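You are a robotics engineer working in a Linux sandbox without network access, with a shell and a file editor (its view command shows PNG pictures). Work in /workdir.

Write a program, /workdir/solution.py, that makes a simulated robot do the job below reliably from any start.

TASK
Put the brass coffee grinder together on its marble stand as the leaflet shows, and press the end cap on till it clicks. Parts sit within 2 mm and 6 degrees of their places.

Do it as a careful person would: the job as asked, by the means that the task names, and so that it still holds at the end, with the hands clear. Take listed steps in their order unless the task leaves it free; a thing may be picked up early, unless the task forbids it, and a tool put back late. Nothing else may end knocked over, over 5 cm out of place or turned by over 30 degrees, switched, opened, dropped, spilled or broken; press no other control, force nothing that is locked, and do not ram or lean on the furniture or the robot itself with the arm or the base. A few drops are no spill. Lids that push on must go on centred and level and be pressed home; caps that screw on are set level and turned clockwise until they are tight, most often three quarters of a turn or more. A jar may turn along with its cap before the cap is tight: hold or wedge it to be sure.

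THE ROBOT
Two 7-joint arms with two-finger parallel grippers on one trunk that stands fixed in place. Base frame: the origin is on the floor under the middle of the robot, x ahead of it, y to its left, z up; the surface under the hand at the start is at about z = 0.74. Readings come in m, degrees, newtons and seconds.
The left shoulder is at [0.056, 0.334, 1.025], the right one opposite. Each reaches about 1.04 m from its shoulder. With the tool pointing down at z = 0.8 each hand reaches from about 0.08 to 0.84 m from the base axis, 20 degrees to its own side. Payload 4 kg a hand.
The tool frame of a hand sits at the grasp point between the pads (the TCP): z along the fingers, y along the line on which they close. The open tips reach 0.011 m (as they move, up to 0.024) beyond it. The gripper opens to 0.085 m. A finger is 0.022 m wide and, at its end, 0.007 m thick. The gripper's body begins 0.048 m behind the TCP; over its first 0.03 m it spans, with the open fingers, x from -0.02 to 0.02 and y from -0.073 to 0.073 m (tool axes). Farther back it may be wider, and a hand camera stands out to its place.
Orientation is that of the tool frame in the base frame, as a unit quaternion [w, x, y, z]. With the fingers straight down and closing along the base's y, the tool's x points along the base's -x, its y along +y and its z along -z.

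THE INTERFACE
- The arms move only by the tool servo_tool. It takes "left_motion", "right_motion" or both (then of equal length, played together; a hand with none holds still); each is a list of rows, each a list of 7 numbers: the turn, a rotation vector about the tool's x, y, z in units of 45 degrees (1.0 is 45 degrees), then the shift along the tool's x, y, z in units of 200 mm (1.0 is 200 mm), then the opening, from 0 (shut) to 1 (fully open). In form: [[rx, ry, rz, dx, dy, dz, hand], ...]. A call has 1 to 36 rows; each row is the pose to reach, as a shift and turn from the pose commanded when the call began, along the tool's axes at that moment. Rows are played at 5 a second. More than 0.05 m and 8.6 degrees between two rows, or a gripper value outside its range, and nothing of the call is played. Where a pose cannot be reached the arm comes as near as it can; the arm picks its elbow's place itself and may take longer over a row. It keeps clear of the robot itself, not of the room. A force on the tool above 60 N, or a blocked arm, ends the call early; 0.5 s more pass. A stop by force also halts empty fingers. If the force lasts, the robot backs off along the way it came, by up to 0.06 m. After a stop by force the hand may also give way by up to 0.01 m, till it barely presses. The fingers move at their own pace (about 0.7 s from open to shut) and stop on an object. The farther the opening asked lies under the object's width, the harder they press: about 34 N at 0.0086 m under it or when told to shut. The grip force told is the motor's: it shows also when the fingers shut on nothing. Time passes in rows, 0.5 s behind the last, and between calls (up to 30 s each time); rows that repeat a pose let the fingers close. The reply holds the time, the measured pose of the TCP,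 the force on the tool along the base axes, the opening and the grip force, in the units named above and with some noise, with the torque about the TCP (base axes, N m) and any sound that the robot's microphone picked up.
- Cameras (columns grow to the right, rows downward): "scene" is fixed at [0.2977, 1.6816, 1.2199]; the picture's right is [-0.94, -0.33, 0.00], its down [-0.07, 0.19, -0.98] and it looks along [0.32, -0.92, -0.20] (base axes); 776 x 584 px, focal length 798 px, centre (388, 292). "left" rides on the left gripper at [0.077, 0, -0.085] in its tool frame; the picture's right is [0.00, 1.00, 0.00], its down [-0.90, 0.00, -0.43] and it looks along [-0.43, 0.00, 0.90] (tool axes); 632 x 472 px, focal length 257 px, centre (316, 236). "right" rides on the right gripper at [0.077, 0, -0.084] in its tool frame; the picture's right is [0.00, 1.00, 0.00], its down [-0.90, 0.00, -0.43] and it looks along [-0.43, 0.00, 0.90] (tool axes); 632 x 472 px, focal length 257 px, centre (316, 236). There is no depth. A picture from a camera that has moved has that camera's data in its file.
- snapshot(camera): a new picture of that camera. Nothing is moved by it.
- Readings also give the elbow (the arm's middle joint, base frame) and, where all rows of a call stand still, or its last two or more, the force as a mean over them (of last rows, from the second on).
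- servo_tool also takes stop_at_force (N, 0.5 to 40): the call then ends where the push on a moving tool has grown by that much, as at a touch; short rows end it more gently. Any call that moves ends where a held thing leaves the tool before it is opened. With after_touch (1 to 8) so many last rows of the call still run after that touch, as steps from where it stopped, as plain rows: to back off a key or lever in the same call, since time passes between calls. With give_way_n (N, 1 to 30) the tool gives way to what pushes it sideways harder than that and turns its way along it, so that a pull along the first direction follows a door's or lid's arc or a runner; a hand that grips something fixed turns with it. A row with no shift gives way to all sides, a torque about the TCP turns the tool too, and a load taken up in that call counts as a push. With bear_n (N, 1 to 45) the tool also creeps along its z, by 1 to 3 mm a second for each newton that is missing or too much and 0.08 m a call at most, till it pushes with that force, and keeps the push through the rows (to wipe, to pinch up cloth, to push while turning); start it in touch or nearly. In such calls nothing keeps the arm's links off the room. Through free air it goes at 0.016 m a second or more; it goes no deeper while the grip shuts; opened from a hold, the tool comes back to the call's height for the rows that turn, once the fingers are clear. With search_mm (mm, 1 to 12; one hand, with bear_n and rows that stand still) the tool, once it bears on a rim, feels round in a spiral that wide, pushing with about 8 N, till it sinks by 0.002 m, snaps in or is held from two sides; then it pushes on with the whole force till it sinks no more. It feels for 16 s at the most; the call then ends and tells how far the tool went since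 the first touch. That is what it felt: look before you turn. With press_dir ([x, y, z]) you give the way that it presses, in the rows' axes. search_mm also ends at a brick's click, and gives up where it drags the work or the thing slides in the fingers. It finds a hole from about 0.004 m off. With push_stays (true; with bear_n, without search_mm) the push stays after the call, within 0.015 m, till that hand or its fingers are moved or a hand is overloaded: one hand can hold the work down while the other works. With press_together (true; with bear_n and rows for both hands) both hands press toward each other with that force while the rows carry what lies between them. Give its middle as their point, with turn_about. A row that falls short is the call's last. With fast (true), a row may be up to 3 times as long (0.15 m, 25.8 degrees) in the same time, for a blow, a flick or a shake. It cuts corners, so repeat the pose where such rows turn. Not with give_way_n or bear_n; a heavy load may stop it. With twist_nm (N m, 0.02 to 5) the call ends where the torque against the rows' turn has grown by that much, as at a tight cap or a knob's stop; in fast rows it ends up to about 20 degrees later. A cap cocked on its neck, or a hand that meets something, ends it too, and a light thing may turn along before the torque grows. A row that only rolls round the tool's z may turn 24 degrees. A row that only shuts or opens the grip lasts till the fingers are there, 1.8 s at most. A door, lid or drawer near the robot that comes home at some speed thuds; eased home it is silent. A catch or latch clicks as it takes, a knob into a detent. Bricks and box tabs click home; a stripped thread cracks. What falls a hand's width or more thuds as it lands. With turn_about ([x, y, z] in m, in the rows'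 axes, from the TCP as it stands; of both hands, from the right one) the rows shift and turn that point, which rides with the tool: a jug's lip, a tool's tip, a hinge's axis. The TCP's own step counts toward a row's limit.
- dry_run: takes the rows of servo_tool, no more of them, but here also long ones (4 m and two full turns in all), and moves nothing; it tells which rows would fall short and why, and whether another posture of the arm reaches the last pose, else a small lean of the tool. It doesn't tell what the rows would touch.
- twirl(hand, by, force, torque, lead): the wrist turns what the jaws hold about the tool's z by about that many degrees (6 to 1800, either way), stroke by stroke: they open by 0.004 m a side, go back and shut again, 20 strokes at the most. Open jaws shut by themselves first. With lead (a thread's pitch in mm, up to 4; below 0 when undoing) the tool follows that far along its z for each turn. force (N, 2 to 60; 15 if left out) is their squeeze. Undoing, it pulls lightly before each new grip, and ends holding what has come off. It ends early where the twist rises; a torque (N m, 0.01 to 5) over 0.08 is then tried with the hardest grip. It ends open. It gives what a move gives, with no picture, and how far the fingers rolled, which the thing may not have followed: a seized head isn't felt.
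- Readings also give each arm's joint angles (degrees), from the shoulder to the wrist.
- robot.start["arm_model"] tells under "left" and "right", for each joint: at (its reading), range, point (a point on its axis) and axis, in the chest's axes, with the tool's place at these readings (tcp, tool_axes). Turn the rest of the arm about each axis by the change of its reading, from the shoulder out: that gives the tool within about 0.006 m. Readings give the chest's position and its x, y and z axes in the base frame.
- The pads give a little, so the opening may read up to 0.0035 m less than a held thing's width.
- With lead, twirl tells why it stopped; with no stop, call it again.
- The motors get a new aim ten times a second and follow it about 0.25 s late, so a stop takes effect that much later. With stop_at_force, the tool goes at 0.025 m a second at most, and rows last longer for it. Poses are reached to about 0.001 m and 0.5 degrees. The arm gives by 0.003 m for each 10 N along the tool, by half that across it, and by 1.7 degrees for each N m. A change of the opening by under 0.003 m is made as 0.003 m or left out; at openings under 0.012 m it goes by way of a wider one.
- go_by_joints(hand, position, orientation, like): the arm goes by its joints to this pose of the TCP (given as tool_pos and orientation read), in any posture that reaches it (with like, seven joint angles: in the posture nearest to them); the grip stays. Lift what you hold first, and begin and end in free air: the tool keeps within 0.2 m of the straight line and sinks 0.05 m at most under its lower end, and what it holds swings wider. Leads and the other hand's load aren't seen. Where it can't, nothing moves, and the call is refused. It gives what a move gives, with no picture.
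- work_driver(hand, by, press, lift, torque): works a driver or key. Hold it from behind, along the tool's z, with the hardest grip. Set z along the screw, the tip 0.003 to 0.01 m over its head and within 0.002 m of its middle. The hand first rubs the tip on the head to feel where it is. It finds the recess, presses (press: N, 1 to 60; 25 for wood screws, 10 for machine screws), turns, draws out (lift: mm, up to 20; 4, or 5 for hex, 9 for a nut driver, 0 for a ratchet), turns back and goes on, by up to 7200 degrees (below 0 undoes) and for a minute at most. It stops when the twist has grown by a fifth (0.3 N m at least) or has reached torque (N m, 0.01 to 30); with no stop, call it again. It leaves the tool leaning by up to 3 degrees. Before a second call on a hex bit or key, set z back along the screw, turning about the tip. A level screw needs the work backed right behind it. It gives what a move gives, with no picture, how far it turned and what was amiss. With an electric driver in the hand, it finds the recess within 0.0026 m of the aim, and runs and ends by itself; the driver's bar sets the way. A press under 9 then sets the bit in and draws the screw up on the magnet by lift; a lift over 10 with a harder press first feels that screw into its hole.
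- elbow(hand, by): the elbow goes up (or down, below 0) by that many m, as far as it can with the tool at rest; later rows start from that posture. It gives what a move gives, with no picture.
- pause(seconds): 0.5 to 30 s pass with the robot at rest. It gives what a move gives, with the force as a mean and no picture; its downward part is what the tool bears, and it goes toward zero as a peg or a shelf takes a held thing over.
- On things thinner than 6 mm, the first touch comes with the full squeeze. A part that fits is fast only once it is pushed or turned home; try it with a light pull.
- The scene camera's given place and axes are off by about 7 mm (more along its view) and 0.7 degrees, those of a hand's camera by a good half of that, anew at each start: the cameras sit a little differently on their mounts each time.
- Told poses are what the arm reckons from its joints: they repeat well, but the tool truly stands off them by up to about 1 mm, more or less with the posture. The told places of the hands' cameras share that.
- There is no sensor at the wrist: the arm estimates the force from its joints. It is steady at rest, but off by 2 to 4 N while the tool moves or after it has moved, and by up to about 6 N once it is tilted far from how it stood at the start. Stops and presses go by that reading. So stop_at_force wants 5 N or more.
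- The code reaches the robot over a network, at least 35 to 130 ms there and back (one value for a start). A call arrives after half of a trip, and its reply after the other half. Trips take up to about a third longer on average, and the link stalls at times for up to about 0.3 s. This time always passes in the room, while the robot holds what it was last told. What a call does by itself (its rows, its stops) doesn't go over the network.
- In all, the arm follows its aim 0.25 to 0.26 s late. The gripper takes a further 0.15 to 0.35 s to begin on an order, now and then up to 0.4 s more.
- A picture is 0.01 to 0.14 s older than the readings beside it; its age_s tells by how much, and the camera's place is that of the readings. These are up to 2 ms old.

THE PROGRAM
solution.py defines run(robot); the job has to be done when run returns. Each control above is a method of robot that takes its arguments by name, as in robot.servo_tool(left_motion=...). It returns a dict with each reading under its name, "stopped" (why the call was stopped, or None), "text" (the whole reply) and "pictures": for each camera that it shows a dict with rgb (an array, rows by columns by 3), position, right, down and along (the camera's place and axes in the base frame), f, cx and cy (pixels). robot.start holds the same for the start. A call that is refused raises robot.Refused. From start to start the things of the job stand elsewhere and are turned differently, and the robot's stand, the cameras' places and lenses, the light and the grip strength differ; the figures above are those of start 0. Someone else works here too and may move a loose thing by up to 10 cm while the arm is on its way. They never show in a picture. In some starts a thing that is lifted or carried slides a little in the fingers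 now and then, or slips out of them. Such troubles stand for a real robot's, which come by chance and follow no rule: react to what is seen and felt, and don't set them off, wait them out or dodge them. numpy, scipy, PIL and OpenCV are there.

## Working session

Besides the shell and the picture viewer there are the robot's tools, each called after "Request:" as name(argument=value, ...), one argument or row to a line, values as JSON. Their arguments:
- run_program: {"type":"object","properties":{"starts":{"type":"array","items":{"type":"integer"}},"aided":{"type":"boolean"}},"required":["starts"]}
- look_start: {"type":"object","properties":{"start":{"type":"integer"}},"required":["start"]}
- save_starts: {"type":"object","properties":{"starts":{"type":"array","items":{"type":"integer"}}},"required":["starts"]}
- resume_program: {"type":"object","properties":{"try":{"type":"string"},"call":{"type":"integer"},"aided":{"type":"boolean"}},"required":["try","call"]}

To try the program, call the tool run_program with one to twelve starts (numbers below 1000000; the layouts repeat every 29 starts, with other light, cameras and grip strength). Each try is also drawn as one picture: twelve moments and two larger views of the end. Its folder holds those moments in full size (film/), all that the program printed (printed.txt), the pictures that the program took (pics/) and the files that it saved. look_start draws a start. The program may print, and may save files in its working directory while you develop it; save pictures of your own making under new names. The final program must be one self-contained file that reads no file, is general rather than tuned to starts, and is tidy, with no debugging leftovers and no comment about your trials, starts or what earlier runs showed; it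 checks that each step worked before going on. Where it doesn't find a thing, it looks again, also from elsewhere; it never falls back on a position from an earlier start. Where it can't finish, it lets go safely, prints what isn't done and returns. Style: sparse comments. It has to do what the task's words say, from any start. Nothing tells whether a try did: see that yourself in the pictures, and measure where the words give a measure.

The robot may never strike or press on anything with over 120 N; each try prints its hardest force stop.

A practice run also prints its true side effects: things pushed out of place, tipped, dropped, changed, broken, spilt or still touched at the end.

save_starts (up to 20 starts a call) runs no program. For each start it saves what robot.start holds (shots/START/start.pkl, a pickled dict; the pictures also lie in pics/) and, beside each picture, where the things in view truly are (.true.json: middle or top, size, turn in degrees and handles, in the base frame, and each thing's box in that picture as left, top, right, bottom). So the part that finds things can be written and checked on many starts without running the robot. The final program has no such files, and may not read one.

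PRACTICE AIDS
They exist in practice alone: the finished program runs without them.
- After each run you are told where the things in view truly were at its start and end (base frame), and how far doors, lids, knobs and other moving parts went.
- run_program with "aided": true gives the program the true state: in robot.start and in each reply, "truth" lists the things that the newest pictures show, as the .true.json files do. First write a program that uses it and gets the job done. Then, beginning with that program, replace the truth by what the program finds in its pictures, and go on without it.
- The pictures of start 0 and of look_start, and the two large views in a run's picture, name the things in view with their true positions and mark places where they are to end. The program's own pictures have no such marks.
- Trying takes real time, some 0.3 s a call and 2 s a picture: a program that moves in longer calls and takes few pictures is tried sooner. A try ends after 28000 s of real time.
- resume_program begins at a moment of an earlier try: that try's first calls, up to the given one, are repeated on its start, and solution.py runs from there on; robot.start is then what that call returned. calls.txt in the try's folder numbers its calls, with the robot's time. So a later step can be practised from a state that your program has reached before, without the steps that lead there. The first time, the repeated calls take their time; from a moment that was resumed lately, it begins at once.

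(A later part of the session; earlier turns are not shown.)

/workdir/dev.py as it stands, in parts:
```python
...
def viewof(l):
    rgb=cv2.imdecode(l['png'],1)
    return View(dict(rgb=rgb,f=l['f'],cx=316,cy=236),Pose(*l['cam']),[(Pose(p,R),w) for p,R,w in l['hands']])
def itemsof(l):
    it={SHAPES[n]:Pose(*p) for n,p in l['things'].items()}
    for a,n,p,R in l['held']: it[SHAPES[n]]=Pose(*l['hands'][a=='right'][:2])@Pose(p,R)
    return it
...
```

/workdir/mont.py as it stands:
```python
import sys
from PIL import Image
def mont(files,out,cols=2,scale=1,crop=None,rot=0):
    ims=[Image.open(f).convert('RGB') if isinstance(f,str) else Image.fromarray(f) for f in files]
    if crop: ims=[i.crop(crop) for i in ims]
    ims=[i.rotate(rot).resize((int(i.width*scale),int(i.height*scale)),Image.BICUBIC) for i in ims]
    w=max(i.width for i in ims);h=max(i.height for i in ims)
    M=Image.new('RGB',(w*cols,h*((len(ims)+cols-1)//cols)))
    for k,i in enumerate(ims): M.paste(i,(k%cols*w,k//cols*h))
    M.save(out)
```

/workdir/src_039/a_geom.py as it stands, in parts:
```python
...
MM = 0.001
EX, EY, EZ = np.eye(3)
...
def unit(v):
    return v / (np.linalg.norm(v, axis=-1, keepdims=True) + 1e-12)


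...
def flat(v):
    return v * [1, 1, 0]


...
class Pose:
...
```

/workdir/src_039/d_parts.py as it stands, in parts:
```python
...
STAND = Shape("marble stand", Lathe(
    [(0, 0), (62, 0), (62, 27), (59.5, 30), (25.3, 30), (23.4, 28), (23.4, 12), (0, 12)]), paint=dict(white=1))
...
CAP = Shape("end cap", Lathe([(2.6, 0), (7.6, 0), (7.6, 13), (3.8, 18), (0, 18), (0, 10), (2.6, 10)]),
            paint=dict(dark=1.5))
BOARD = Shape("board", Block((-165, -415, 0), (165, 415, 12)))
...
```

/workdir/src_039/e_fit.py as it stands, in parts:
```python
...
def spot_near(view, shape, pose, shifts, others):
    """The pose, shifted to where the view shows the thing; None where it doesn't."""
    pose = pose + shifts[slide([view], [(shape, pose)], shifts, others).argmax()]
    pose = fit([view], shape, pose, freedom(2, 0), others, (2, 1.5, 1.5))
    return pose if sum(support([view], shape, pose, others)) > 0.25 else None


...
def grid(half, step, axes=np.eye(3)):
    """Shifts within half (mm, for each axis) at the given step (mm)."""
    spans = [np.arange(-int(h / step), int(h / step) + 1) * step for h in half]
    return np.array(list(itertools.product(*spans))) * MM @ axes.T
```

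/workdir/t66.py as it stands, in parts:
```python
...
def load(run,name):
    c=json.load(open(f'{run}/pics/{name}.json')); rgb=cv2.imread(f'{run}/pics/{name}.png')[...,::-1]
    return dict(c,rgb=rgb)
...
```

```bash
cd /workdir && cat src/g_rig.py
```

```text
class Rig:
    """Both arms, and what is known of the things they move among."""

    def __init__(self, robot):
        self.robot = robot
        self.arms = [Arm(robot.start, name) for name in ("left", "right")]
        self.things, self.last_seen, self.placed, self.dropped, self.tried = {}, {}, [], set(), []
        self.clutter, self.parking, self.clicked = np.zeros((0, 3)), False, False

    def note(self, *a):
        pass

    def remember(self, shape, pose):
        """Notes where a thing is; what is assembled goes along with the stand."""
        for part in self.placed if shape is STAND else []:
            self.things[part] = self.things[part] + (pose.p - self.last_seen[STAND])
        self.things[shape], self.last_seen[shape] = pose, pose.p

    def forget(self, shape):
        self.things.pop(shape, None)

    def lose(self, shape, near):
        self.forget(shape)
        self.dropped.add(shape)
        self.last_seen[shape] = near

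    def other(self, arm):
        return self.arms[arm is self.arms[0]]

    def call(self, control, **arguments):
        try:
            reply = getattr(self.robot, control)(**arguments)
        except self.robot.Refused as refusal:
            raise Trouble(f"{control} was refused: {refusal}")
        for arm in self.arms:
            arm.read(reply)
        self.clicked |= any(sound in str(reply.get("heard")) for sound in ("click", "snap"))
        return reply

    def check_hold(self, arm):
        if arm.held and arm.width < arm.held.width - 0.005:
            part, arm.held = arm.held.part, None
            self.lose(part, (arm.tool @ arm.in_hand).p)
            raise Trouble(f"the {part.name} slipped out of the fingers")

    def finish(self, arm, reply):
        """Ends a move through free air, which nothing should have stopped."""
        if reply["stopped"]:
            self.call("pause", seconds=1.0)
        self.check_hold(arm)
        if reply["stopped"]:
            raise Trouble(f"the {arm.name} arm was stopped: {reply['stopped']}")

    def servo(self, arm, rows, **options):
        motion, other = {arm.name + "_motion": rows}, self.other(arm)
        if np.any(np.array(rows)[:, :6]) and not self.apart(arm, arm.q, other.q, 0.3) and not self.parking:
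            if "other arm" in self.robot.dry_run(**motion)["text"]:
                self.park(other)
        reply = self.call("servo_tool", **motion, **options)
        if any("out of reach" in key for key in reply):
            self.check_hold(arm)
            raise Trouble(f"the {arm.name} arm fell short")
        return reply

    def move(self, arm, *path, step=0.03):
        path = list(path)
        while len(arm.rows(path, step, 1)) > 36:
            self.move(arm, path.pop(0) if len(path) > 1 else arm.tool.blend(path[0], 0.5), step=step)
        self.finish(arm, self.servo(arm, arm.rows(path, step, 1)))

    def feel(self, arm, goal, force=6, step=0.003):
        """Goes straight to the goal or to a touch; returns the way that was left."""
        step = max(step, np.linalg.norm(goal.p - arm.tool.p) / 33)
        reply = self.servo(arm, arm.rows([goal], step, 1), stop_at_force=force)
        if reply["stopped"]:
            self.call("pause", seconds=0.6)
        self.check_hold(arm)
        return np.linalg.norm(goal.p - arm.tool.p)

    def grip(self, arm, opening):
        arm.opening = min(opening, FULL_OPEN)
        self.servo(arm, [[0.0] * 6 + [arm.opening / FULL_OPEN]] * 3)

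    def look(self, arm):
        picture = self.robot.snapshot(camera=arm.name)["pictures"][arm.name]
        return View(picture, arm.tool @ arm.mount, [(a.tool, a.width) for a in self.arms])

    def ground(self, points):
        """The height of the table or the board under the points."""
        if BOARD not in self.things:
            return np.full(np.shape(points)[:-1], TABLE + BOARD.height)
        inside = np.abs(self.things[BOARD].to_local(points)[..., :2]) < BOARD.boxes[1][0, :2]
        return TABLE + BOARD.height * inside.all(-1)

    def table_room(self, points):
        """How far the points are from the table's front and side edges; its front left corner is round."""
        local = self.things[BOARD].to_local(points)[..., :2]
        corner = np.linalg.norm(np.maximum((local - [-0.135, 0.165]) * [-1, 1], 0), axis=-1)
        return np.minimum(0.28 - corner, local[..., 1] + 0.825)

    def floor(self, points):
        """The height of the ground, or of the stand's top."""
        if STAND not in self.things:
            return self.ground(points)
        stand = self.things[STAND]
        out = np.linalg.norm(points[..., :2] - stand.p[:2], axis=-1)
        return np.where((out > 0.025) & (out < STAND.radius), stand.p[2] + STAND.height, self.ground(points))

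    def over_stand(self, point):
        return STAND in self.things and np.linalg.norm(flat(point - self.things[STAND].p)) < 0.025

    def obstacles(self, *but):
        hulls = [pose.to_world(shape.hull) for shape, pose in self.things.items() if shape not in but]
        return np.vstack(hulls + [self.clutter])

    def occluders(self, *but):
        return [(shape, pose) for shape, pose in self.things.items() if shape not in but + (BOARD,)]

    def gap(self, tool, width, points, load=None, far=0.03):
        """How near a hand, or its load, comes to the points or to the surface below."""
        centres, halves = hand_boxes(width)
        halves[4:] += 3 * MM
        bodies = [(tool, centres, halves)] + ([(tool @ load[1], *load[0].boxes)] if load else [])
        least = far
        for pose, centres, halves in bodies:
            corners = pose.to_world(centres[:, None] + halves[:, None] * CORNERS)
            least = min(least, box_gap(pose.to_local(points), centres, halves, far),
                        (corners[..., 2] - self.floor(corners)).min() + 3 * MM)
        return least

    def hand_points(self, tool, width):
        return tool.to_world(np.vstack([box_edges(*box, 0.01) for box in zip(*hand_boxes(width))]))

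    def apart(self, arm, q, other_q, margin=0.18):
        """Whether the forearms and wrists keep clear of each other."""
        mine, theirs = arm.links(q).reshape(-1, 1, 3), self.other(arm).links(other_q).reshape(-1, 3)
        return np.linalg.norm(mine - theirs, axis=2).min() > margin

    def make_room(self, arm, *tools):
        """Takes the other hand away if it is near any of these poses."""
        other = self.other(arm)
        points = self.hand_points(other.tool, other.width)
        width = arm.width if arm.held else arm.opening
        if not self.parking and any(box_gap(tool.to_local(points), *hand_boxes(width)) < 0.015 for tool in tools):
            self.park(other)

    def route(self, arm, goal, posture, mind_other=True):
        """A clear way to the goal: straight out, across by the joints through some postures, straight in."""
        other, points = self.other(arm), self.obstacles()
        if mind_other:
            points = np.vstack([points, self.hand_points(other.tool, other.width)])
        load = (arm.held.part, arm.in_hand) if arm.held else None
        width = arm.width if arm.held else max(arm.width, arm.opening)

        def gap(tool):
            return self.gap(tool, width, points, load)

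        def exits(tool, q):
            """Poses that a straight line reaches: its length, the pose, its posture and its gap."""
            inward, margin = unit(flat(arm.chain.shoulder - tool.p)), min(0.012, gap(tool) - 3 * MM)
            out = [(0, tool, q, gap(tool))]
            for k, way in enumerate((EZ, EZ + 0.6 * inward, EZ + 1.5 * inward - tool.axis, -tool.axis)):
                last = q
                for length in np.arange(1, 9) * 0.035:
                    end = tool + length * unit(way)
                    postures = arm.chain.follow(last, [end])
                    if not postures or min(gap(end), gap(end - 0.017 * unit(way))) < margin:
                        break
                    last = postures[0]
                    out.append((length + 0.02 * k, end, last, gap(end)))
            return sorted(out, key=lambda option: option[0])

        def clear(a, b):
            sweep = np.linspace(a[2], b[2], int(np.abs(b[2] - a[2]) @ [4, 3, 3, 3, 2, 2, 1] / 8) + 3)
            p, R, _, _ = arm.chain.forward(sweep)
            margins = np.min([end[3] - 4 * MM + 0.2 * np.linalg.norm(p - end[1].p, axis=1) for end in (a, b)], 0)
            return ((not mind_other or self.apart(arm, sweep, other.q, 0.14)) and p[:, 0].min() > 0.25
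                    and all(gap(Pose(p[k], R[k])) > min(0.025, margins[k]) for k in np.argsort(p[:, 2])))

        starts, ends = exits(arm.tool, arm.q), exits(goal, posture)
        pairs = sorted(itertools.product(starts, ends), key=lambda pair: pair[0][0] + pair[1][0])
        for a, b in pairs[:40] + pairs[40:400:6]:
            if clear(a, b):
                return a[1], [b[2]]
        for elbow in (75, 95):
            q = np.r_[(arm.q[0] + posture[0]) / 2, 15, -25, elbow, (arm.q[4:] + posture[4:]) / 2]
            via = 0, Pose(*[value[0] for value in arm.chain.forward(q[None])[:2]]), q, 0.03
            a, b = (next((end for end in side if clear(end, via)), None) for side in (starts, ends))
            if a and b:
                return a[1], [q, b[2]]
        return None

    def travel(self, arm, goal, posture=None):
        """Takes a hand through free air to the goal, clearing the other one away if need be."""
        if posture is None:
            (posture,), (cost,) = arm.solve([goal])
            if np.isinf(cost):
                raise Trouble(f"the {arm.name} arm cannot reach there")
        self.make_room(arm, goal)
        free = self.parking or self.apart(arm, posture, self.other(arm).q, 0.17)
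        route = self.route(arm, goal, posture) if free else None
        if route is None and not self.parking:
            self.park(self.other(arm))
            route = self.route(arm, goal, posture)
        if route is None:
            raise Trouble(f"the {arm.name} arm has no clear way")
        start, postures = route
        if np.linalg.norm(start.p - arm.tool.p) > 2 * MM or (not arm.held and abs(arm.width - arm.opening) > 0.004):
            self.move(arm, start, step=0.04)
        for q in postures:
            self.swing_to(arm, q)
        if np.linalg.norm(goal.p - arm.tool.p) > 2 * MM or angle(goal.axis, arm.tool.axis) > 1:
            self.move(arm, goal, step=0.04)

    def swing_to(self, arm, posture):
        """Goes by the joints, in stages where the tool would stray far from a straight line."""
        sweep = np.linspace(arm.q, posture, 2 * int(np.abs(posture - arm.q).max() / 30) + 3)
        p, R, _, _ = arm.chain.forward(sweep)
        if np.abs(posture - arm.q).max() < 5:
            return self.move(arm, Pose(p[-1], R[-1]))
        astray = np.linalg.norm(p - np.linspace(p[0], p[-1], len(p)), axis=1).max()
        if astray > 0.15 or p[:, 2].min() < min(p[0, 2], p[-1, 2]) - 0.035:
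            self.swing_to(arm, sweep[len(sweep) // 2])
            return self.swing_to(arm, posture)
        x, y, z, w = Rotation.from_matrix(R[-1]).as_quat().tolist()
        try:
            reply = self.call("go_by_joints", hand=arm.name, position=p[-1].tolist(), orientation=[w, x, y, z],
                              like=posture.tolist())
        except Trouble:
            self.move(arm, *[Pose(*pose) for pose in zip(p[1:], R[1:])])
        else:
            self.finish(arm, reply)

    def park(self, arm):
        self.parking = True
        try:
            self.travel(arm, Pose([0.42, 0.42 * arm.side, 1.06], leaning(-80 * arm.side, 0)))
        finally:
            self.parking = False

    def vantages(self, arm, target, distances, slants):
        """Tool poses whose camera sees the target, at (elevation, lean) slants, with postures and costs."""
        tools, costs = [], []
        for k, distance in enumerate(distances):
            for (n, (elevation, lean)), heading in itertools.product(enumerate(slants), HEADINGS):
                R = leaning(heading, lean)
                eye = target - distance * (spin(EZ, heading) @ spin(EY, elevation) @ EX)
                tools.append(Pose(eye - R @ arm.mount.p, R))
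                costs.append(0.4 * k + 0.2 * n)
        postures, strain = arm.solve(tools)
        return tools, postures, strain + costs

    def view_from(self, arm, target, distances, slants, across=None, busy=()):
        """Brings a camera to see the target, if asked across a direction and clear of the other hand's work."""
        tools, postures, costs = self.vantages(arm, target, distances, slants)
        if across is not None:
            costs = costs + [3 * (unit(flat(target - t.to_world(arm.mount.p))) @ across) ** 2 for t in tools]
        points = np.vstack([self.obstacles()] + [self.hand_points(tool, width) for tool, width, _ in busy])
        for k in np.argsort(costs)[:np.isfinite(costs).sum()]:
            if (self.gap(tools[k], FULL_OPEN, points) > 0.02
                    and (not busy or self.apart(arm, postures[k], [q for *_, q in busy]))
                    and self.route(arm, tools[k], postures[k], mind_other=False)):
                arm.opening = FULL_OPEN
                self.travel(arm, tools[k], postures[k])
                return True
        return False
```

```bash
cd /workdir && for d in runs/038_start4043 runs/038_start4044 runs/037_start4036 runs/037_start4040; do echo $d; grep -E "centre|TRUE|pushed|eased" $d/notes.txt | cut -c1-140; done; python - <<'P'
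import pickle
L=pickle.load(open('runs/038_start4043/log.pkl','rb'))
for k,v in L[-1]['truth'].items(): print(k,v)
P
```

```text
runs/038_start4043
[51 99s] centre [0.2 0.2 0. ] [0.2 0.2 0. ] [-2.2 -0.1 -0.2]
[56 103s] TRUE grinder cup [0. 0.] z 0 tilt 0 yaw 72.0
[92 133s] centre [0.5 0.6 0. ] [ 0.2 -0.2 -0.1] [-1.3  0.6 -0.1]
[97 136s] TRUE black bearing [1. 0.] z 0 tilt 0 yaw -24.0
[156 183s]    eased [ 0.  -1.  -9.1] [-3.1  0.4  0.2]
[156 183s] pushed -1.0 [-3.1  0.4  0.2]
[161 186s] TRUE burr spindle [1. 0.] z 0 tilt 0 yaw -90.0
[202 236s] centre [0.8 0.6 0. ] [ 0.1 -0.3  0.1] [-1.9  0.8 -1.4]
[207 239s] TRUE burr ring [ 0. -1.] z -0 tilt 0 yaw -171.0
[257 288s] centre [ 0.3 -0.5  0. ] [ 0.4 -0.7 -0.1] [-0.5  1.3 -1.4]
[262 292s] TRUE grinder barrel [ 0. -1.] z -0 tilt 0 yaw -150.0
[320 340s] centre [ 0.1 -0.9  0. ] [-0.1  0.  -0.1] [-1.4  0.5 -0.8]
[325 343s] TRUE copper bearing [ 0. -1.] z 0 tilt 0 yaw -46.0
[389 392s] centre [-0.3 -0.8  0. ] [ 0.4  0.1 -0.3] [-0.3  1.   0.2]
[394 396s] TRUE domed lid [1. 0.] z 0 tilt 0 yaw 120.0
[437 435s] TRUE red collar [0. 0.] z 0 tilt 0 yaw -9.0
[473 475s] TRUE grinder crank [  1. -33.] z -7 tilt 6 yaw -90.0
[475 475s] TRUE grinder crank [  1. -33.] z -7 tilt 6 yaw -90.0
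[544 531s]    eased [ 0.   0.2 -4.7] [ 1.3 -0.5  2.3]
[544 531s] pushed -4.7 [ 1.3 -0.5  2.3]
[549 534s] TRUE end cap [0. 1.] z -0 tilt 0 yaw -83.0
[551 534s] TRUE grinder crank [  1. -32.] z -7 tilt 5 yaw -89.0
runs/038_start4044
[50 100s] centre [0.1 0.2 0. ] [0.1 0.2 0. ] [ 1.5  0.2 -1.6]
[55 104s] TRUE grinder cup [0. 0.] z 0 tilt 0 yaw 90.0
[104 148s] centre [ 0.1 -1.   0. ] [-0.   0.6  0.7] [-1.2  1.3  0.5]
[109 151s] TRUE black bearing [0. 1.] z 0 tilt 0 yaw 86.0
[184 212s]    eased [ 0.7  1.9 -8.5] [2.3 2.9 4. ]
[184 212s] pushed -0.5 [2.3 2.9 4. ]
[189 216s] TRUE burr spindle [1. 1.] z 0 tilt 0 yaw -91.0
[224 259s] centre [0.  0.1 0. ] [0.  0.1 0. ] [ 1.6  0.6 -1.1]
[229 263s] TRUE burr ring [0. 0.] z -0 tilt 0 yaw -123.0
[268 305s] centre [-0.1 -1.3  0. ] [-0.2 -0.9 -0.3] [ 1.1  1.  -1.8]
[273 309s] TRUE grinder barrel [ 0. -1.] z -0 tilt 0 yaw -30.0
[337 362s] centre [ 0.8 -3.   0. ] [-0.  -0.2 -0.7] [ 2.1  1.5 -2.5]
[342 365s] TRUE copper bearing [ 0. -1.] z 0 tilt 0 yaw 31.0
[398 414s] centre [-0.5 -0.8  0. ] [ 0.2  0.  -0.7] [-0.7  1.  -1.2]
[403 418s] TRUE domed lid [0. 0.] z 0 tilt 0 yaw 118.0
[446 462s] TRUE red collar [ 0. -1.] z 0 tilt 0 yaw 127.0
[493 505s] TRUE grinder crank [  0. -35.] z -8 tilt 6 yaw -91.0
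[495 505s] TRUE grinder crank [  0. -35.] z -8 tilt 6 yaw -91.0
[552 557s]    eased [ 0.3  0.4 -2.1] [-0.7  0.8  3.6]
[552 557s] pushed -1.4 [-0.7  0.8  3.6]
[557 560s] TRUE end cap [1. 0.] z -0 tilt 0 yaw 71.0
[559 560s] TRUE grinder crank [  1. -33.] z -7 tilt 6 yaw -90.0
runs/037_start4036
[55 91s] centre [ 0.5 -0.2  0. ] [-0.2  0.4 -0.8] [-1.5  0.8  0.6]
[60 95s] TRUE grinder cup [0. 0.] z 0 tilt 0 yaw -24.0
[102 138s] centre [-0.3  0.2  0. ] [ 0.4  1.  -0.4] [-0.8 -1.4  0.7]
[107 141s] TRUE black bearing [0. 1.] z 0 tilt 0 yaw -4.0
[190 217s]    eased [ 0.  -1.8 -8.1] [ 0.1 -0.4  0.1]
[190 217s] pushed -0.0 [ 0.1 -0.4  0.1]
[195 220s] TRUE burr spindle [1. 0.] z 0 tilt 0 yaw -90.0
[231 256s] centre [ 0.9 -0.2  0. ] [-0.1  0.1 -0.1] [ 0.4  1.  -1.8]
[236 260s] TRUE burr ring [0. 0.] z -0 tilt 0 yaw -52.0
[283 310s] centre [0.2 0.5 0. ] [-0.2 -0.2 -0.4] [ 1.  -1.4  0. ]
[288 314s] TRUE grinder barrel [ 0. -1.] z -0 tilt 0 yaw -6.0
[342 357s] centre [-0.3 -1.1  0. ] [-0.  -0.1  0.1] [-0.3  0.3  0.8]
[347 361s] TRUE copper bearing [ 0. -1.] z 0 tilt 0 yaw 166.0
[399 402s] centre [-0.2 -1.   0. ] [ 0.1 -0.2  0.2] [ 0.7 -2.  -0.9]
[404 406s] TRUE domed lid [0. 0.] z 0 tilt 0 yaw 179.0
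[442 444s] TRUE red collar [0. 0.] z 0 tilt 0 yaw 24.0
[485 492s] TRUE grinder crank [  0. -34.] z -7 tilt 6 yaw -90.0
[487 492s] TRUE grinder crank [  0. -34.] z -7 tilt 6 yaw -90.0
[536 536s]    eased [ 0.9  0.5 -1.7] [-1.5 -1.5  3.7]
[536 536s] pushed -0.2 [-1.5 -1.5  3.7]
[541 539s] TRUE end cap [0. 0.] z -0 tilt 0 yaw -174.0
[543 539s] TRUE grinder crank [  0. -33.] z -6 tilt 5 yaw -91.0
runs/037_start4040
[67 117s] centre [-0.   0.6  0. ] [ 0.4 -0.  -0.1] [-1.1  1.4 -0.5]
[72 121s] TRUE grinder cup [0. 0.] z 0 tilt 0 yaw 125.0
[109 156s] centre [0.1 0.1 0. ] [0.1 0.1 0. ] [ 0.1  0.7 -1.4]
[114 160s] TRUE black bearing [0. 0.] z 0 tilt 0 yaw 176.0
[187 215s]    eased [ 0.2  0.5 -9.6] [0.2 1.  0.4]
[187 215s] pushed -0.8 [0.2 1.  0.4]
[192 218s] TRUE burr spindle [1. 1.] z 0 tilt 0 yaw -90.0
[232 258s] centre [ 0.2 -0.4  0. ] [-0.5 -0.  -0.4] [-0.4  0.3  0.3]
[237 261s] TRUE burr ring [-1.  0.] z -0 tilt 0 yaw 13.0
[298 314s]    eased [ 0.2  0.8 -9. ] [-0.5  1.5 -0.4]
[298 314s] pushed -6.9 [-0.5  1.5 -0.4]
[306 318s] centre [-0.1  0.3  0. ] [0.3 0.4 0.1] [-0.4  1.1 -1. ]
[311 321s] TRUE grinder barrel [1. 0.] z -0 tilt 0 yaw -46.0
[367 366s] centre [ 0.3 -0.   0. ] [-0.3 -0.6 -0.3] [-0.2  0.2 -0.1]
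[372 370s] TRUE copper bearing [1. 1.] z 0 tilt 0 yaw -104.0
[432 419s] centre [0.3 0.5 0. ] [-0.3 -0.4 -0.2] [ 0.2  0.8 -1. ]
[437 422s] TRUE domed lid [0. 0.] z 0 tilt 0 yaw -132.0
[481 460s] TRUE red collar [0. 2.] z 0 tilt 0 yaw -121.0
[521 496s] TRUE grinder crank [  1. -32.] z -6 tilt 5 yaw -89.0
[523 496s] TRUE grinder crank [  1. -32.] z -6 tilt 5 yaw -89.0
[573 542s]    eased [ 0.6  0.5 -1.4] [ 0.3  1.  -0.3]
[573 542s] pushed -1.0 [ 0.3  1.  -0.3]
[578 545s] TRUE end cap [1. 2.] z -0 tilt 0 yaw -10.0
[580 545s] TRUE grinder crank [  1. -31.] z -7 tilt 5 yaw -89.0
marble stand {'name': 'marble stand', 'centre': [0.549, 0.03, 0.767], 'size': [0.124, 0.124, 0.03], 'yaw': -142.0, 'tilt': 0, 'foot_top_z': [0.752, 0.782]}
grinder cup {'name': 'grinder cup', 'centre': [0.55, 0.03, 0.789], 'size': [0.046, 0.046, 0.05], 'yaw': 72.0, 'tilt': 0, 'foot_top_z': [0.764, 0.814]}
black bearing {'name': 'black bearing', 'centre': [0.549, 0.031, 0.816], 'size': [0.046, 0.046, 0.016], 'yaw': -24.0, 'tilt': 0, 'foot_top_z': [0.808, 0.824]}
burr spindle {'name': 'burr spindle', 'centre': [0.549, 0.031, 0.884], 'size': [0.026, 0.026, 0.148], 'yaw': -89.0, 'tilt': 0, 'foot_top_z': [0.81, 0.958]}
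burr ring {'name': 'burr ring', 'centre': [0.549, 0.03, 0.832], 'size': [0.046, 0.046, 0.024], 'yaw': -171.0, 'tilt': 0, 'foot_top_z': [0.82, 0.844]}
grinder barrel {'name': 'grinder barrel', 'centre': [0.549, 0.03, 0.869], 'size': [0.046, 0.046, 0.062], 'yaw': -150.0, 'tilt': 0, 'foot_top_z': [0.838, 0.9]}
copper bearing {'name': 'copper bearing', 'centre': [0.549, 0.03, 0.902], 'size': [0.046, 0.046, 0.016], 'yaw': -46.0, 'tilt': 0, 'foot_top_z': [0.894, 0.91]}
domed lid {'name': 'domed lid', 'centre': [0.55, 0.031, 0.916], 'size': [0.046, 0.046, 0.021], 'yaw': 119.0, 'tilt': 0, 'foot_top_z': [0.906, 0.927]}
red collar {'name': 'red collar', 'centre': [0.549, 0.03, 0.931], 'size': [0.019, 0.019, 0.008], 'yaw': -9.0, 'tilt': 0, 'foot_top_z': [0.927, 0.935]}
grinder crank {'name': 'grinder crank', 'centre': [0.55, -0.002, 0.948], 'size': [0.082, 0.018, 0.029], 'yaw': -89.0, 'tilt': 5, 'foot_top_z': [0.929, 0.966]}
end cap {'name': 'end cap', 'centre': [0.549, 0.031, 0.958], 'size': [0.016, 0.016, 0.018], 'yaw': -83.0, 'tilt': 0, 'foot_top_z': [0.949, 0.967]}
grinder board {'name': 'grinder board', 'centre': [0.685, 0.025, 0.753], 'size': [0.83, 0.33, 0.027], 'yaw': -90.0, 'tilt': 0, 'foot_top_z': [0.74, 0.767]}
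grinder leaflet {'name': 'grinder leaflet', 'centre': [1.004, 0.026, 0.873], 'size': [0.42, 0.193, 0.265], 'yaw': -99.0, 'tilt': 0, 'foot_top_z': [0.74, 1.005]}
```

```bash
cd /workdir && export OMP_NUM_THREADS=1 && cat > t68.py <<'P'
import re,glob,sys,pickle,numpy as np
np.set_printoptions(precision=2,suppress=True,linewidth=200)
N=['grinder cup','black bearing','burr ring','grinder barrel','copper bearing','domed lid','red collar','end cap']
rows={n:[] for n in N}
for pat in sys.argv[1:]:
  for d in sorted(glob.glob(f'runs/{pat}')):
    try: L=pickle.load(open(d+'/log.pkl','rb'))
    except Exception: continue
    if len(L[-1]['placed'])<10: continue
    t={}
    for e in L[-4:]: t.update(e['truth'])
    if not all(n in t for n in N+['marble stand']): continue
    c=None; got={}
    for l in open(d+'/notes.txt'):
        v=[np.array(x.split(),float) for x in re.findall(r'\[([-\d. ]+)\]',l.split('] ',1)[-1])]
        if '] centre' in l: c=np.r_[v[0][:2],v[1][:2]]
        elif '] TRUE' in l:
            n=next((n for n in N if n in l),None)
            if n: got[n]=np.r_[c if c is not None else np.zeros(4),v[0],(np.array(t[n]['centre'][:2])-t['marble stand']['centre'][:2])*1000]
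            c=None
    for n in got: rows[n].append(got[n])
rms=lambda x,r=0:np.sqrt(max(0,(x**2).sum(1).mean()-r))
for n in N:
    o=np.array(rows[n])
    print(f'{n:15}',len(o),'seen',o[:,:2].mean(0),round(rms(o[:,:2]),2),'tool resid',o[:,2:4].mean(0),round(rms(o[:,2:4]),2),'placed',o[:,4:6].mean(0),round(rms(o[:,4:6],1/3),2),'end',o[:,6:8].mean(0),round(rms(o[:,6:8],1/3),2),'corr',np.corrcoef(o[:,2:4].ravel(),o[:,4:6].ravel())[0,1].round(2) if o[:,2:4].any() else '', 'n>=2',int((np.linalg.norm(o[:,6:8],axis=1)>1.9).sum()))
P
python t68.py '036_*'; python t68.py '037_*' '038_*'; sed -n 1,119p src/f_arm.py | grep -n "def rows" -A22
```

```text
grinder cup     10 seen [-0.01 -0.17] 0.72 tool resid [ 0.07 -0.19] 0.5 placed [ 0.1 -0.2] 0.41 end [0.5 0.2] 0.75 corr 0.1 n>=2 0
black bearing   10 seen [-0.04  0.02] 0.74 tool resid [-0.26  0.07] 0.63 placed [0.1 0.2] 0.75 end [ 0.3 -0.3] 0.68 corr 0.46 n>=2 0
burr ring       10 seen [ 0.21 -0.13] 0.77 tool resid [-0.05 -0.14] 0.42 placed [ 0.2 -0.2] 0.26 end [ 0.5 -0.2] 0.98 corr 0.4 n>=2 1
grinder barrel  10 seen [-0.49  0.3 ] 2.6 tool resid [-0.01  0.03] 0.39 placed [ 0.4 -0.2] 1.21 end [ 0.4 -0.2] 1.21 corr 0.44 n>=2 2
copper bearing  10 seen [ 0.12 -0.  ] 1.06 tool resid [ 0.11 -0.04] 0.49 placed [ 0.5 -0.1] 0.93 end [ 0.7 -0.3] 1.03 corr 0.26 n>=2 2
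domed lid       10 seen [ 0.02 -0.11] 0.8 tool resid [-0.09 -0.09] 0.5 placed [0.4 0.2] 0.52 end [ 0.9 -0.1] 1.03 corr 0.27 n>=2 2
red collar      10 seen [0. 0.] 0.0 tool resid [0. 0.] 0.0 placed [0.4 0.4] 0.93 end [ 0.9 -0.1] 1.21 corr  n>=2 2
end cap         10 seen [0. 0.] 0.0 tool resid [0. 0.] 0.0 placed [1.1 0. ] 1.4 end [ 1.1 -0. ] 1.4 corr  n>=2 2
grinder cup     22 seen [ 0.01 -0.05] 0.53 tool resid [0.1  0.05] 0.4 placed [ 0.09 -0.14] 0.51 end [ 0.5  -0.14] 0.7 corr 0.06 n>=2 0
black bearing   22 seen [0.04 0.23] 0.71 tool resid [0.   0.26] 0.64 placed [0.05 0.18] 0.73 end [ 0.14 -0.18] 0.79 corr 0.63 n>=2 1
burr ring       22 seen [ 0.34 -0.06] 0.84 tool resid [0.   0.08] 0.53 placed [0.18 0.09] 0.92 end [ 0.09 -0.27] 0.92 corr 0.43 n>=2 2
grinder barrel  22 seen [ 0.39 -0.  ] 1.0 tool resid [ 0.05 -0.03] 0.5 placed [ 0.23 -0.23] 0.87 end [ 0.32 -0.45] 1.08 corr 0.61 n>=2 3
copper bearing  22 seen [ 0.1  -0.63] 1.47 tool resid [0.07 0.02] 0.42 placed [ 0.23 -0.23] 0.82 end [ 0.27 -0.32] 0.73 corr 0.03 n>=2 1
domed lid       22 seen [ 0.15 -0.34] 0.79 tool resid [ 0.06 -0.04] 0.39 placed [0.27 0.09] 0.46 end [0.55 0.  ] 0.87 corr -0.0 n>=2 0
red collar      22 seen [0. 0.] 0.0 tool resid [0. 0.] 0.0 placed [0.09 0.  ] 0.63 end [ 0.36 -0.14] 0.95 corr  n>=2 4
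end cap         22 seen [0. 0.] 0.0 tool resid [0. 0.] 0.0 placed [ 0.68 -0.09] 1.31 end [ 0.68 -0.09] 1.31 corr  n>=2 7
102:    def rows(self, path, step, hold):
103-        """Servo rows along straight lines through the poses."""
104-        rows, last, back = [], self.tool, self.tool.inverse()
105-        for pose in path:
106-            turned = np.degrees(np.linalg.norm(rotvec(last.R.T @ pose.R)))
107-            count = int(max(np.linalg.norm(pose.p - last.p) / step, turned / 7.5)) + 1
108-            for k in range(1, count + 1):
109-                local = back @ last.blend(pose, k / count)
110-                rows.append([*np.degrees(rotvec(local.R)) / 45, *local.p / 0.2, self.opening / FULL_OPEN])
111-            last = pose
112-        return np.array(rows + rows[-1:] * hold).tolist()
113-
114-    def links(self, q):
115-        """Points along the middle of the forearm and wrist."""
116-        joints = self.chain.forward(np.atleast_2d(q))[2]
117-        t = np.linspace(0, 1, 5)[:, None, None]
118-        return np.vstack([joints[:, 3] + t * (joints[:, 5] - joints[:, 3]),
119-                          joints[:, 5] + t * (joints[:, 6] - joints[:, 5])]).transpose(1, 0, 2)
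```

```bash
cd /workdir && export OMP_NUM_THREADS=1 && cat dev.py | head -40 && cat > t69.py <<'P'
from dev import *
def est(views,items,part,pose,ref,refpose):
    sides,offs=[0.1*EX,0.1*EY],[0,0]
    for v in views:
        foot=spot_near(v,ref,refpose,grid((6,6,3),1),items)
        if not foot: continue
        q=spot_near(v,part,pose+(foot.p-refpose.p),grid((2.5,2.5,1.5),0.5),items)
        if q and np.linalg.norm(flat(q.p-foot.p))<4*MM:
            sides.append(unit(np.cross(EZ,q.p-v.camera.p))); offs.append(sides[-1]@(q.p-foot.p))
    return np.linalg.lstsq(np.array(sides),offs,rcond=None)[0][:2]*1000,len(offs)-2
out=[]
for f in sorted(glob.glob('runs/03[4-8]_*/log.pkl')):
    L=pickle.load(open(f,'rb'))
    if len(L[-1]['placed'])<10: continue
    I=[l for l in L if len(l['placed'])==9 and 'watch' in l['tag']+[''] and l['held']]
    I=[l for l in L if len(l['placed'])==9 and l['held'] and any('watch' in x for x in l['tag'])][-2:]
    t={}
    for l in I: t.update(l['truth'])
    if len(I)<2 or I[0]['arm']==I[1]['arm'] or not all(k in t for k in('end cap','marble stand','domed lid')): print('skip',f,len(I)); continue
    it=itemsof(I[0]); V=[viewof(l) for l in I]
    name,_,p,R=I[0]['held'][0]; h=I[0]['hands'][name=='right']; held=Pose(h[0],h[1])@Pose(p,R)
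    items=[(s,p) for s,p in it.items() if s is not BOARD and s is not CAP]+[(CAP,held)]
    c=lambda k:np.array(t[k]['centre'][:2])*1000
    a,n=est(V,items,CAP,held,STAND,it[STAND])
    out.append(np.r_[c('end cap')-c('marble stand'),a,n]); print(f.split('/')[1],out[-1].round(1),flush=True)
o=np.array(out); rms=lambda x:np.sqrt(max(0,(x**2).sum(1).mean()-1/3))
print(len(o),'cap now',rms(o[:,:2]),'resid',rms(o[:,:2]-o[:,2:4]),(o[:,:2]-o[:,2:4]).mean(0))
P
python t69.py
```

```text
import pickle,glob,json,time,sys
for f in sorted(glob.glob('/workdir/src/[a-z]_*.py')): exec(compile(open(f).read(),f,'exec'))
from mont import mont
np.set_printoptions(precision=2,suppress=True,linewidth=170)
def start(s): return pickle.load(open(f'/workdir/shots/{s}/start.pkl','rb'))
def quatR(q): return Rotation.from_quat([q[1],q[2],q[3],q[0]]).as_matrix()
def campose(c): 
    return Pose(c['position'],Rotation.from_matrix(np.array([c['right'],c['down'],c['along']]).T).as_matrix())
ORDER=[STAND]+[s.part for s in STEPS]
NAMES=dict(zip(['marble stand','grinder cup','black bearing','burr spindle','burr ring','grinder barrel','copper bearing','domed lid','red collar','grinder crank','end cap'],ORDER))
def overlay(view,items,scale=4,pad=12,others=(),gamma=0.7,size=None,box=None):
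    P=[visible_outline(view,s,p,[o for o in others if o[0] is not s],2.0) for s,p in items]
    uv=np.vstack([view.project(p[0]) for p in P]); w=np.hstack([p[2] for p in P])
    if len(uv)==0: return np.zeros((10,10,3),np.uint8)
    lo=np.maximum(0,uv.min(0)-pad).astype(int); hi=np.minimum(view.rgb.shape[1::-1],uv.max(0)+pad).astype(int)
    if box is not None: lo,hi=np.array(box[:2]),np.array(box[2:])
    if size: scale=size/max(hi-lo)
    im=cv2.resize((255*(view.rgb[lo[1]:hi[1],lo[0]:hi[0]]/255)**gamma).astype(np.uint8),None,fx=scale,fy=scale,interpolation=cv2.INTER_CUBIC)
    for u,ww in zip(uv,w): cv2.circle(im,tuple(np.round(((u-lo+0.5)*scale-0.5)*16).astype(int)),12,(0,255,0) if ww>0.6 else (255,0,255),-1,cv2.LINE_8,4)
    return im
def label(im,t):
    im=np.ascontiguousarray(im); cv2.putText(im,t,(2,12),0,0.42,(0,0,0),3); cv2.putText(im,t,(2,12),0,0.42,(255,255,255),1); return im
SHAPES={s.name:s for s in ORDER+[BOARD,HOLDER]}
def logof(run): 
    f=glob.glob(f'/workdir/runs/{run:03d}_*/log.pkl')[0]; return pickle.load(open(f,'rb'))
def viewof(l):
    rgb=cv2.imdecode(l['png'],1)
    return View(dict(rgb=rgb,f=l['f'],cx=316,cy=236),Pose(*l['cam']),[(Pose(p,R),w) for p,R,w in l['hands']])
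def itemsof(l):
    it={SHAPES[n]:Pose(*p) for n,p in l['things'].items()}
    for a,n,p,R in l['held']: it[SHAPES[n]]=Pose(*l['hands'][a=='right'][:2])@Pose(p,R)
    return it
def listing(log):
    for l in log: print(l['n'],l['arm'],l['tag'],[(h[1],(h[2]*1000).round(1),np.degrees(h[3][:,2]).round(1)) for h in l['held']])
def logat(path): return pickle.load(open(f'/workdir/runs/{path}/log.pkl','rb'))
def crop(v,point,r,size=450,gamma=0.7):
    u,w=v.project(np.array(point)); k=size/(2*r*257/v.camera.to_local(np.array(point))[2])
    im=cv2.warpAffine(v.rgb,np.array([[k,0,size/2-k*u],[0,k,size/2-k*w]]),(size,size),flags=cv2.INTER_CUBIC)
    return (255*(im/255)**gamma).astype(np.uint8)
skip runs/034_start2024/log.pkl 0
skip runs/034_start2040/log.pkl 0
skip runs/034_start3003/log.pkl 0
skip runs/034_start3021/log.pkl 0
skip runs/034_start3034/log.pkl 0
skip runs/034_start3097/log.pkl 0
skip runs/035_start3007/log.pkl 0
skip runs/035_start3023/log.pkl 0
skip runs/035_start3027/log.pkl 0
skip runs/035_start3045/log.pkl 0
skip runs/035_start3052/log.pkl 0
skip runs/035_start3061/log.pkl 0
skip runs/035_start3065/log.pkl 0
skip runs/035_start3073/log.pkl 0
skip runs/035_start3096/log.pkl 0
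skip runs/035_start3098/log.pkl 0
skip runs/036_start4002/log.pkl 0
skip runs/036_start4005/log.pkl 0
skip runs/036_start4011/log.pkl 0
skip runs/036_start4017/log.pkl 0
skip runs/036_start4020/log.pkl 0
skip runs/036_start4023/log.pkl 0
skip runs/036_start4026/log.pkl 0
skip runs/036_start4029/log.pkl 0
skip runs/036_start4030/log.pkl 0
skip runs/036_start4033/log.pkl 0
037_start4002 [ 0.   0.   0.6 -0.1  2. ]
037_start4014 [ 2.  -2.   1.5 -2.8  2. ]
037_start4034 [ 4.  -3.  -0.4 -0.4  1. ]
037_start4035 [ 0.   0.  -0.3 -0.7  2. ]
037_start4036 [ 0.   0.   0.2 -0.1  2. ]
037_start4037 [ 1.   0.   0.9 -0.7  2. ]
037_start4038 [ 3. -2.  0.  0.  0.]
037_start4039 [ 0.   0.   0.6 -0.1  2. ]
037_start4040 [0.  2.  0.1 1.4 2. ]
037_start4041 [ 0.   0.  -0.7 -1.1  2. ]
037_start4042 [ 1.  -1.   0.4 -2.3  2. ]
038_start4008 [1.  1.  0.3 0.1 2. ]
038_start4043 [ 1.  -2.   1.3 -3.6  2. ]
038_start4044 [ 0.  -1.  -0.4 -1.   2. ]
038_start4045 [0.  0.  0.1 0.  1. ]
038_start4046 [ 1.   1.   1.  -2.6  2. ]
038_start4047 [-1.  -2.  -0.9 -2.6  2. ]
038_start4049 [ 1.  -2.   0.1 -0.7  2. ]
038_start4050 [ 0.   0.  -1.2 -1.3  1. ]
038_start4051 [ 0.   0.  -0.2 -0.4  2. ]
038_start4052 [1.  1.  0.4 0.4 2. ]
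038_start4053 [-1.   0.  -0.2 -2.6  2. ]
22 cap now 1.766695254199807 resid 1.781211631003588 [0.5  0.51]
```

```bash
cd /workdir && export OMP_NUM_THREADS=1 && python - <<'P'
import pickle,numpy as np
np.set_printoptions(precision=1,suppress=True,linewidth=200)
o=pickle.load(open('conc4.pkl','rb'))
r=np.linalg.norm(o[:,:2]-o[:,2:4],axis=1)
print('mean resid',(o[:,:2]-o[:,2:4]).mean(0).round(2))
print(np.sort(r)); print(np.sort(np.linalg.norm(o[:,2:4],axis=1)))
for k in np.argsort(-r)[:8]: print(o[k])
print('views used',np.bincount(o[:,12].astype(int)))
P
grep -n "BACK_OFF =" -r src; grep -n "def seat\b" -A6 -r src; grep -n "def seat(" -A6 -r src
```

```text
mean resid [0.1 0.1]
[0.1 0.2 0.2 0.3 0.3 0.3 0.3 0.3 0.3 0.4 0.4 0.4 0.4 0.5 0.5 0.5 0.5 0.5 0.5 0.5 0.5 0.5 0.6 0.6 0.6 0.7 0.7 0.7 0.7 0.7 0.7 0.7 0.7 0.7 0.8 0.8 0.8 0.8 0.8 0.8 0.9 0.9 0.9 0.9 1.1 1.2 1.8 1.8]
[0.2 0.3 0.3 0.3 0.5 0.5 0.5 0.6 0.6 0.6 0.6 0.6 0.7 0.7 0.7 0.7 0.7 0.7 0.8 0.8 0.8 0.8 0.8 0.9 1.  1.  1.  1.1 1.3 1.4 1.4 1.5 1.5 1.6 1.6 1.6 1.8 1.9 2.  2.  2.2 2.2 2.3 2.3 2.6 3.  3.2 3.4]
[ 1.  -2.   0.  -0.5 -0.2 -0.4  0.2 -0.2  0.  -1.   1.  -1.   2.   2.   2. ]
[ 1.  -1.   1.8 -2.6  0.9 -0.3  0.9 -2.3  1.  -1.   0.   0.   2.   2.   2. ]
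[ 2.   0.   0.8 -0.2  0.5  0.5  0.4 -0.8  1.   1.   1.  -1.   2.   2.   2. ]
[ 2.  -1.   1.1 -1.6  0.4 -0.8  0.7 -0.9  1.  -1.   1.   0.   2.   2.   2. ]
[ 1.   0.   0.4 -0.7  0.4 -0.3  0.1 -0.2  1.   0.   0.   0.   2.   2.   2. ]
[ 1.   1.   1.   0.1  0.5  0.3  0.6 -0.2  0.   1.   1.   0.   2.   2.   2. ]
[ 0.   0.   0.6 -0.7 -0.2  0.2  0.6 -0.8 -1.   0.   1.   0.   2.   2.   2. ]
[ 2.  -2.   1.1 -2.   0.1 -0.   1.1 -2.   1.   0.   1.  -2.   2.   2.   2. ]
views used [ 0  0 48]
src/h_plan.py:147:    def seat(self, step):
src/h_plan.py-148-        return self.things[STAND] + step.seat * EZ
src/h_plan.py-149-
src/h_plan.py-150-    def clear_height(self, step):
src/h_plan.py-151-        """How far over its seat a part's foot is clear of all that stands on the stand."""
src/h_plan.py-152-        top = TIP[1] * MM if SPINDLE in self.placed else step.guides[0][1]
src/h_plan.py-153-        return top + 0.012 - step.seat
src/h_plan.py:147:    def seat(self, step):
src/h_plan.py-148-        return self.things[STAND] + step.seat * EZ
src/h_plan.py-149-
src/h_plan.py-150-    def clear_height(self, step):
src/h_plan.py-151-        """How far over its seat a part's foot is clear of all that stands on the stand."""
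src/h_plan.py-152-        top = TIP[1] * MM if SPINDLE in self.placed else step.guides[0][1]
src/h_plan.py-153-        return top + 0.012 - step.seat
```

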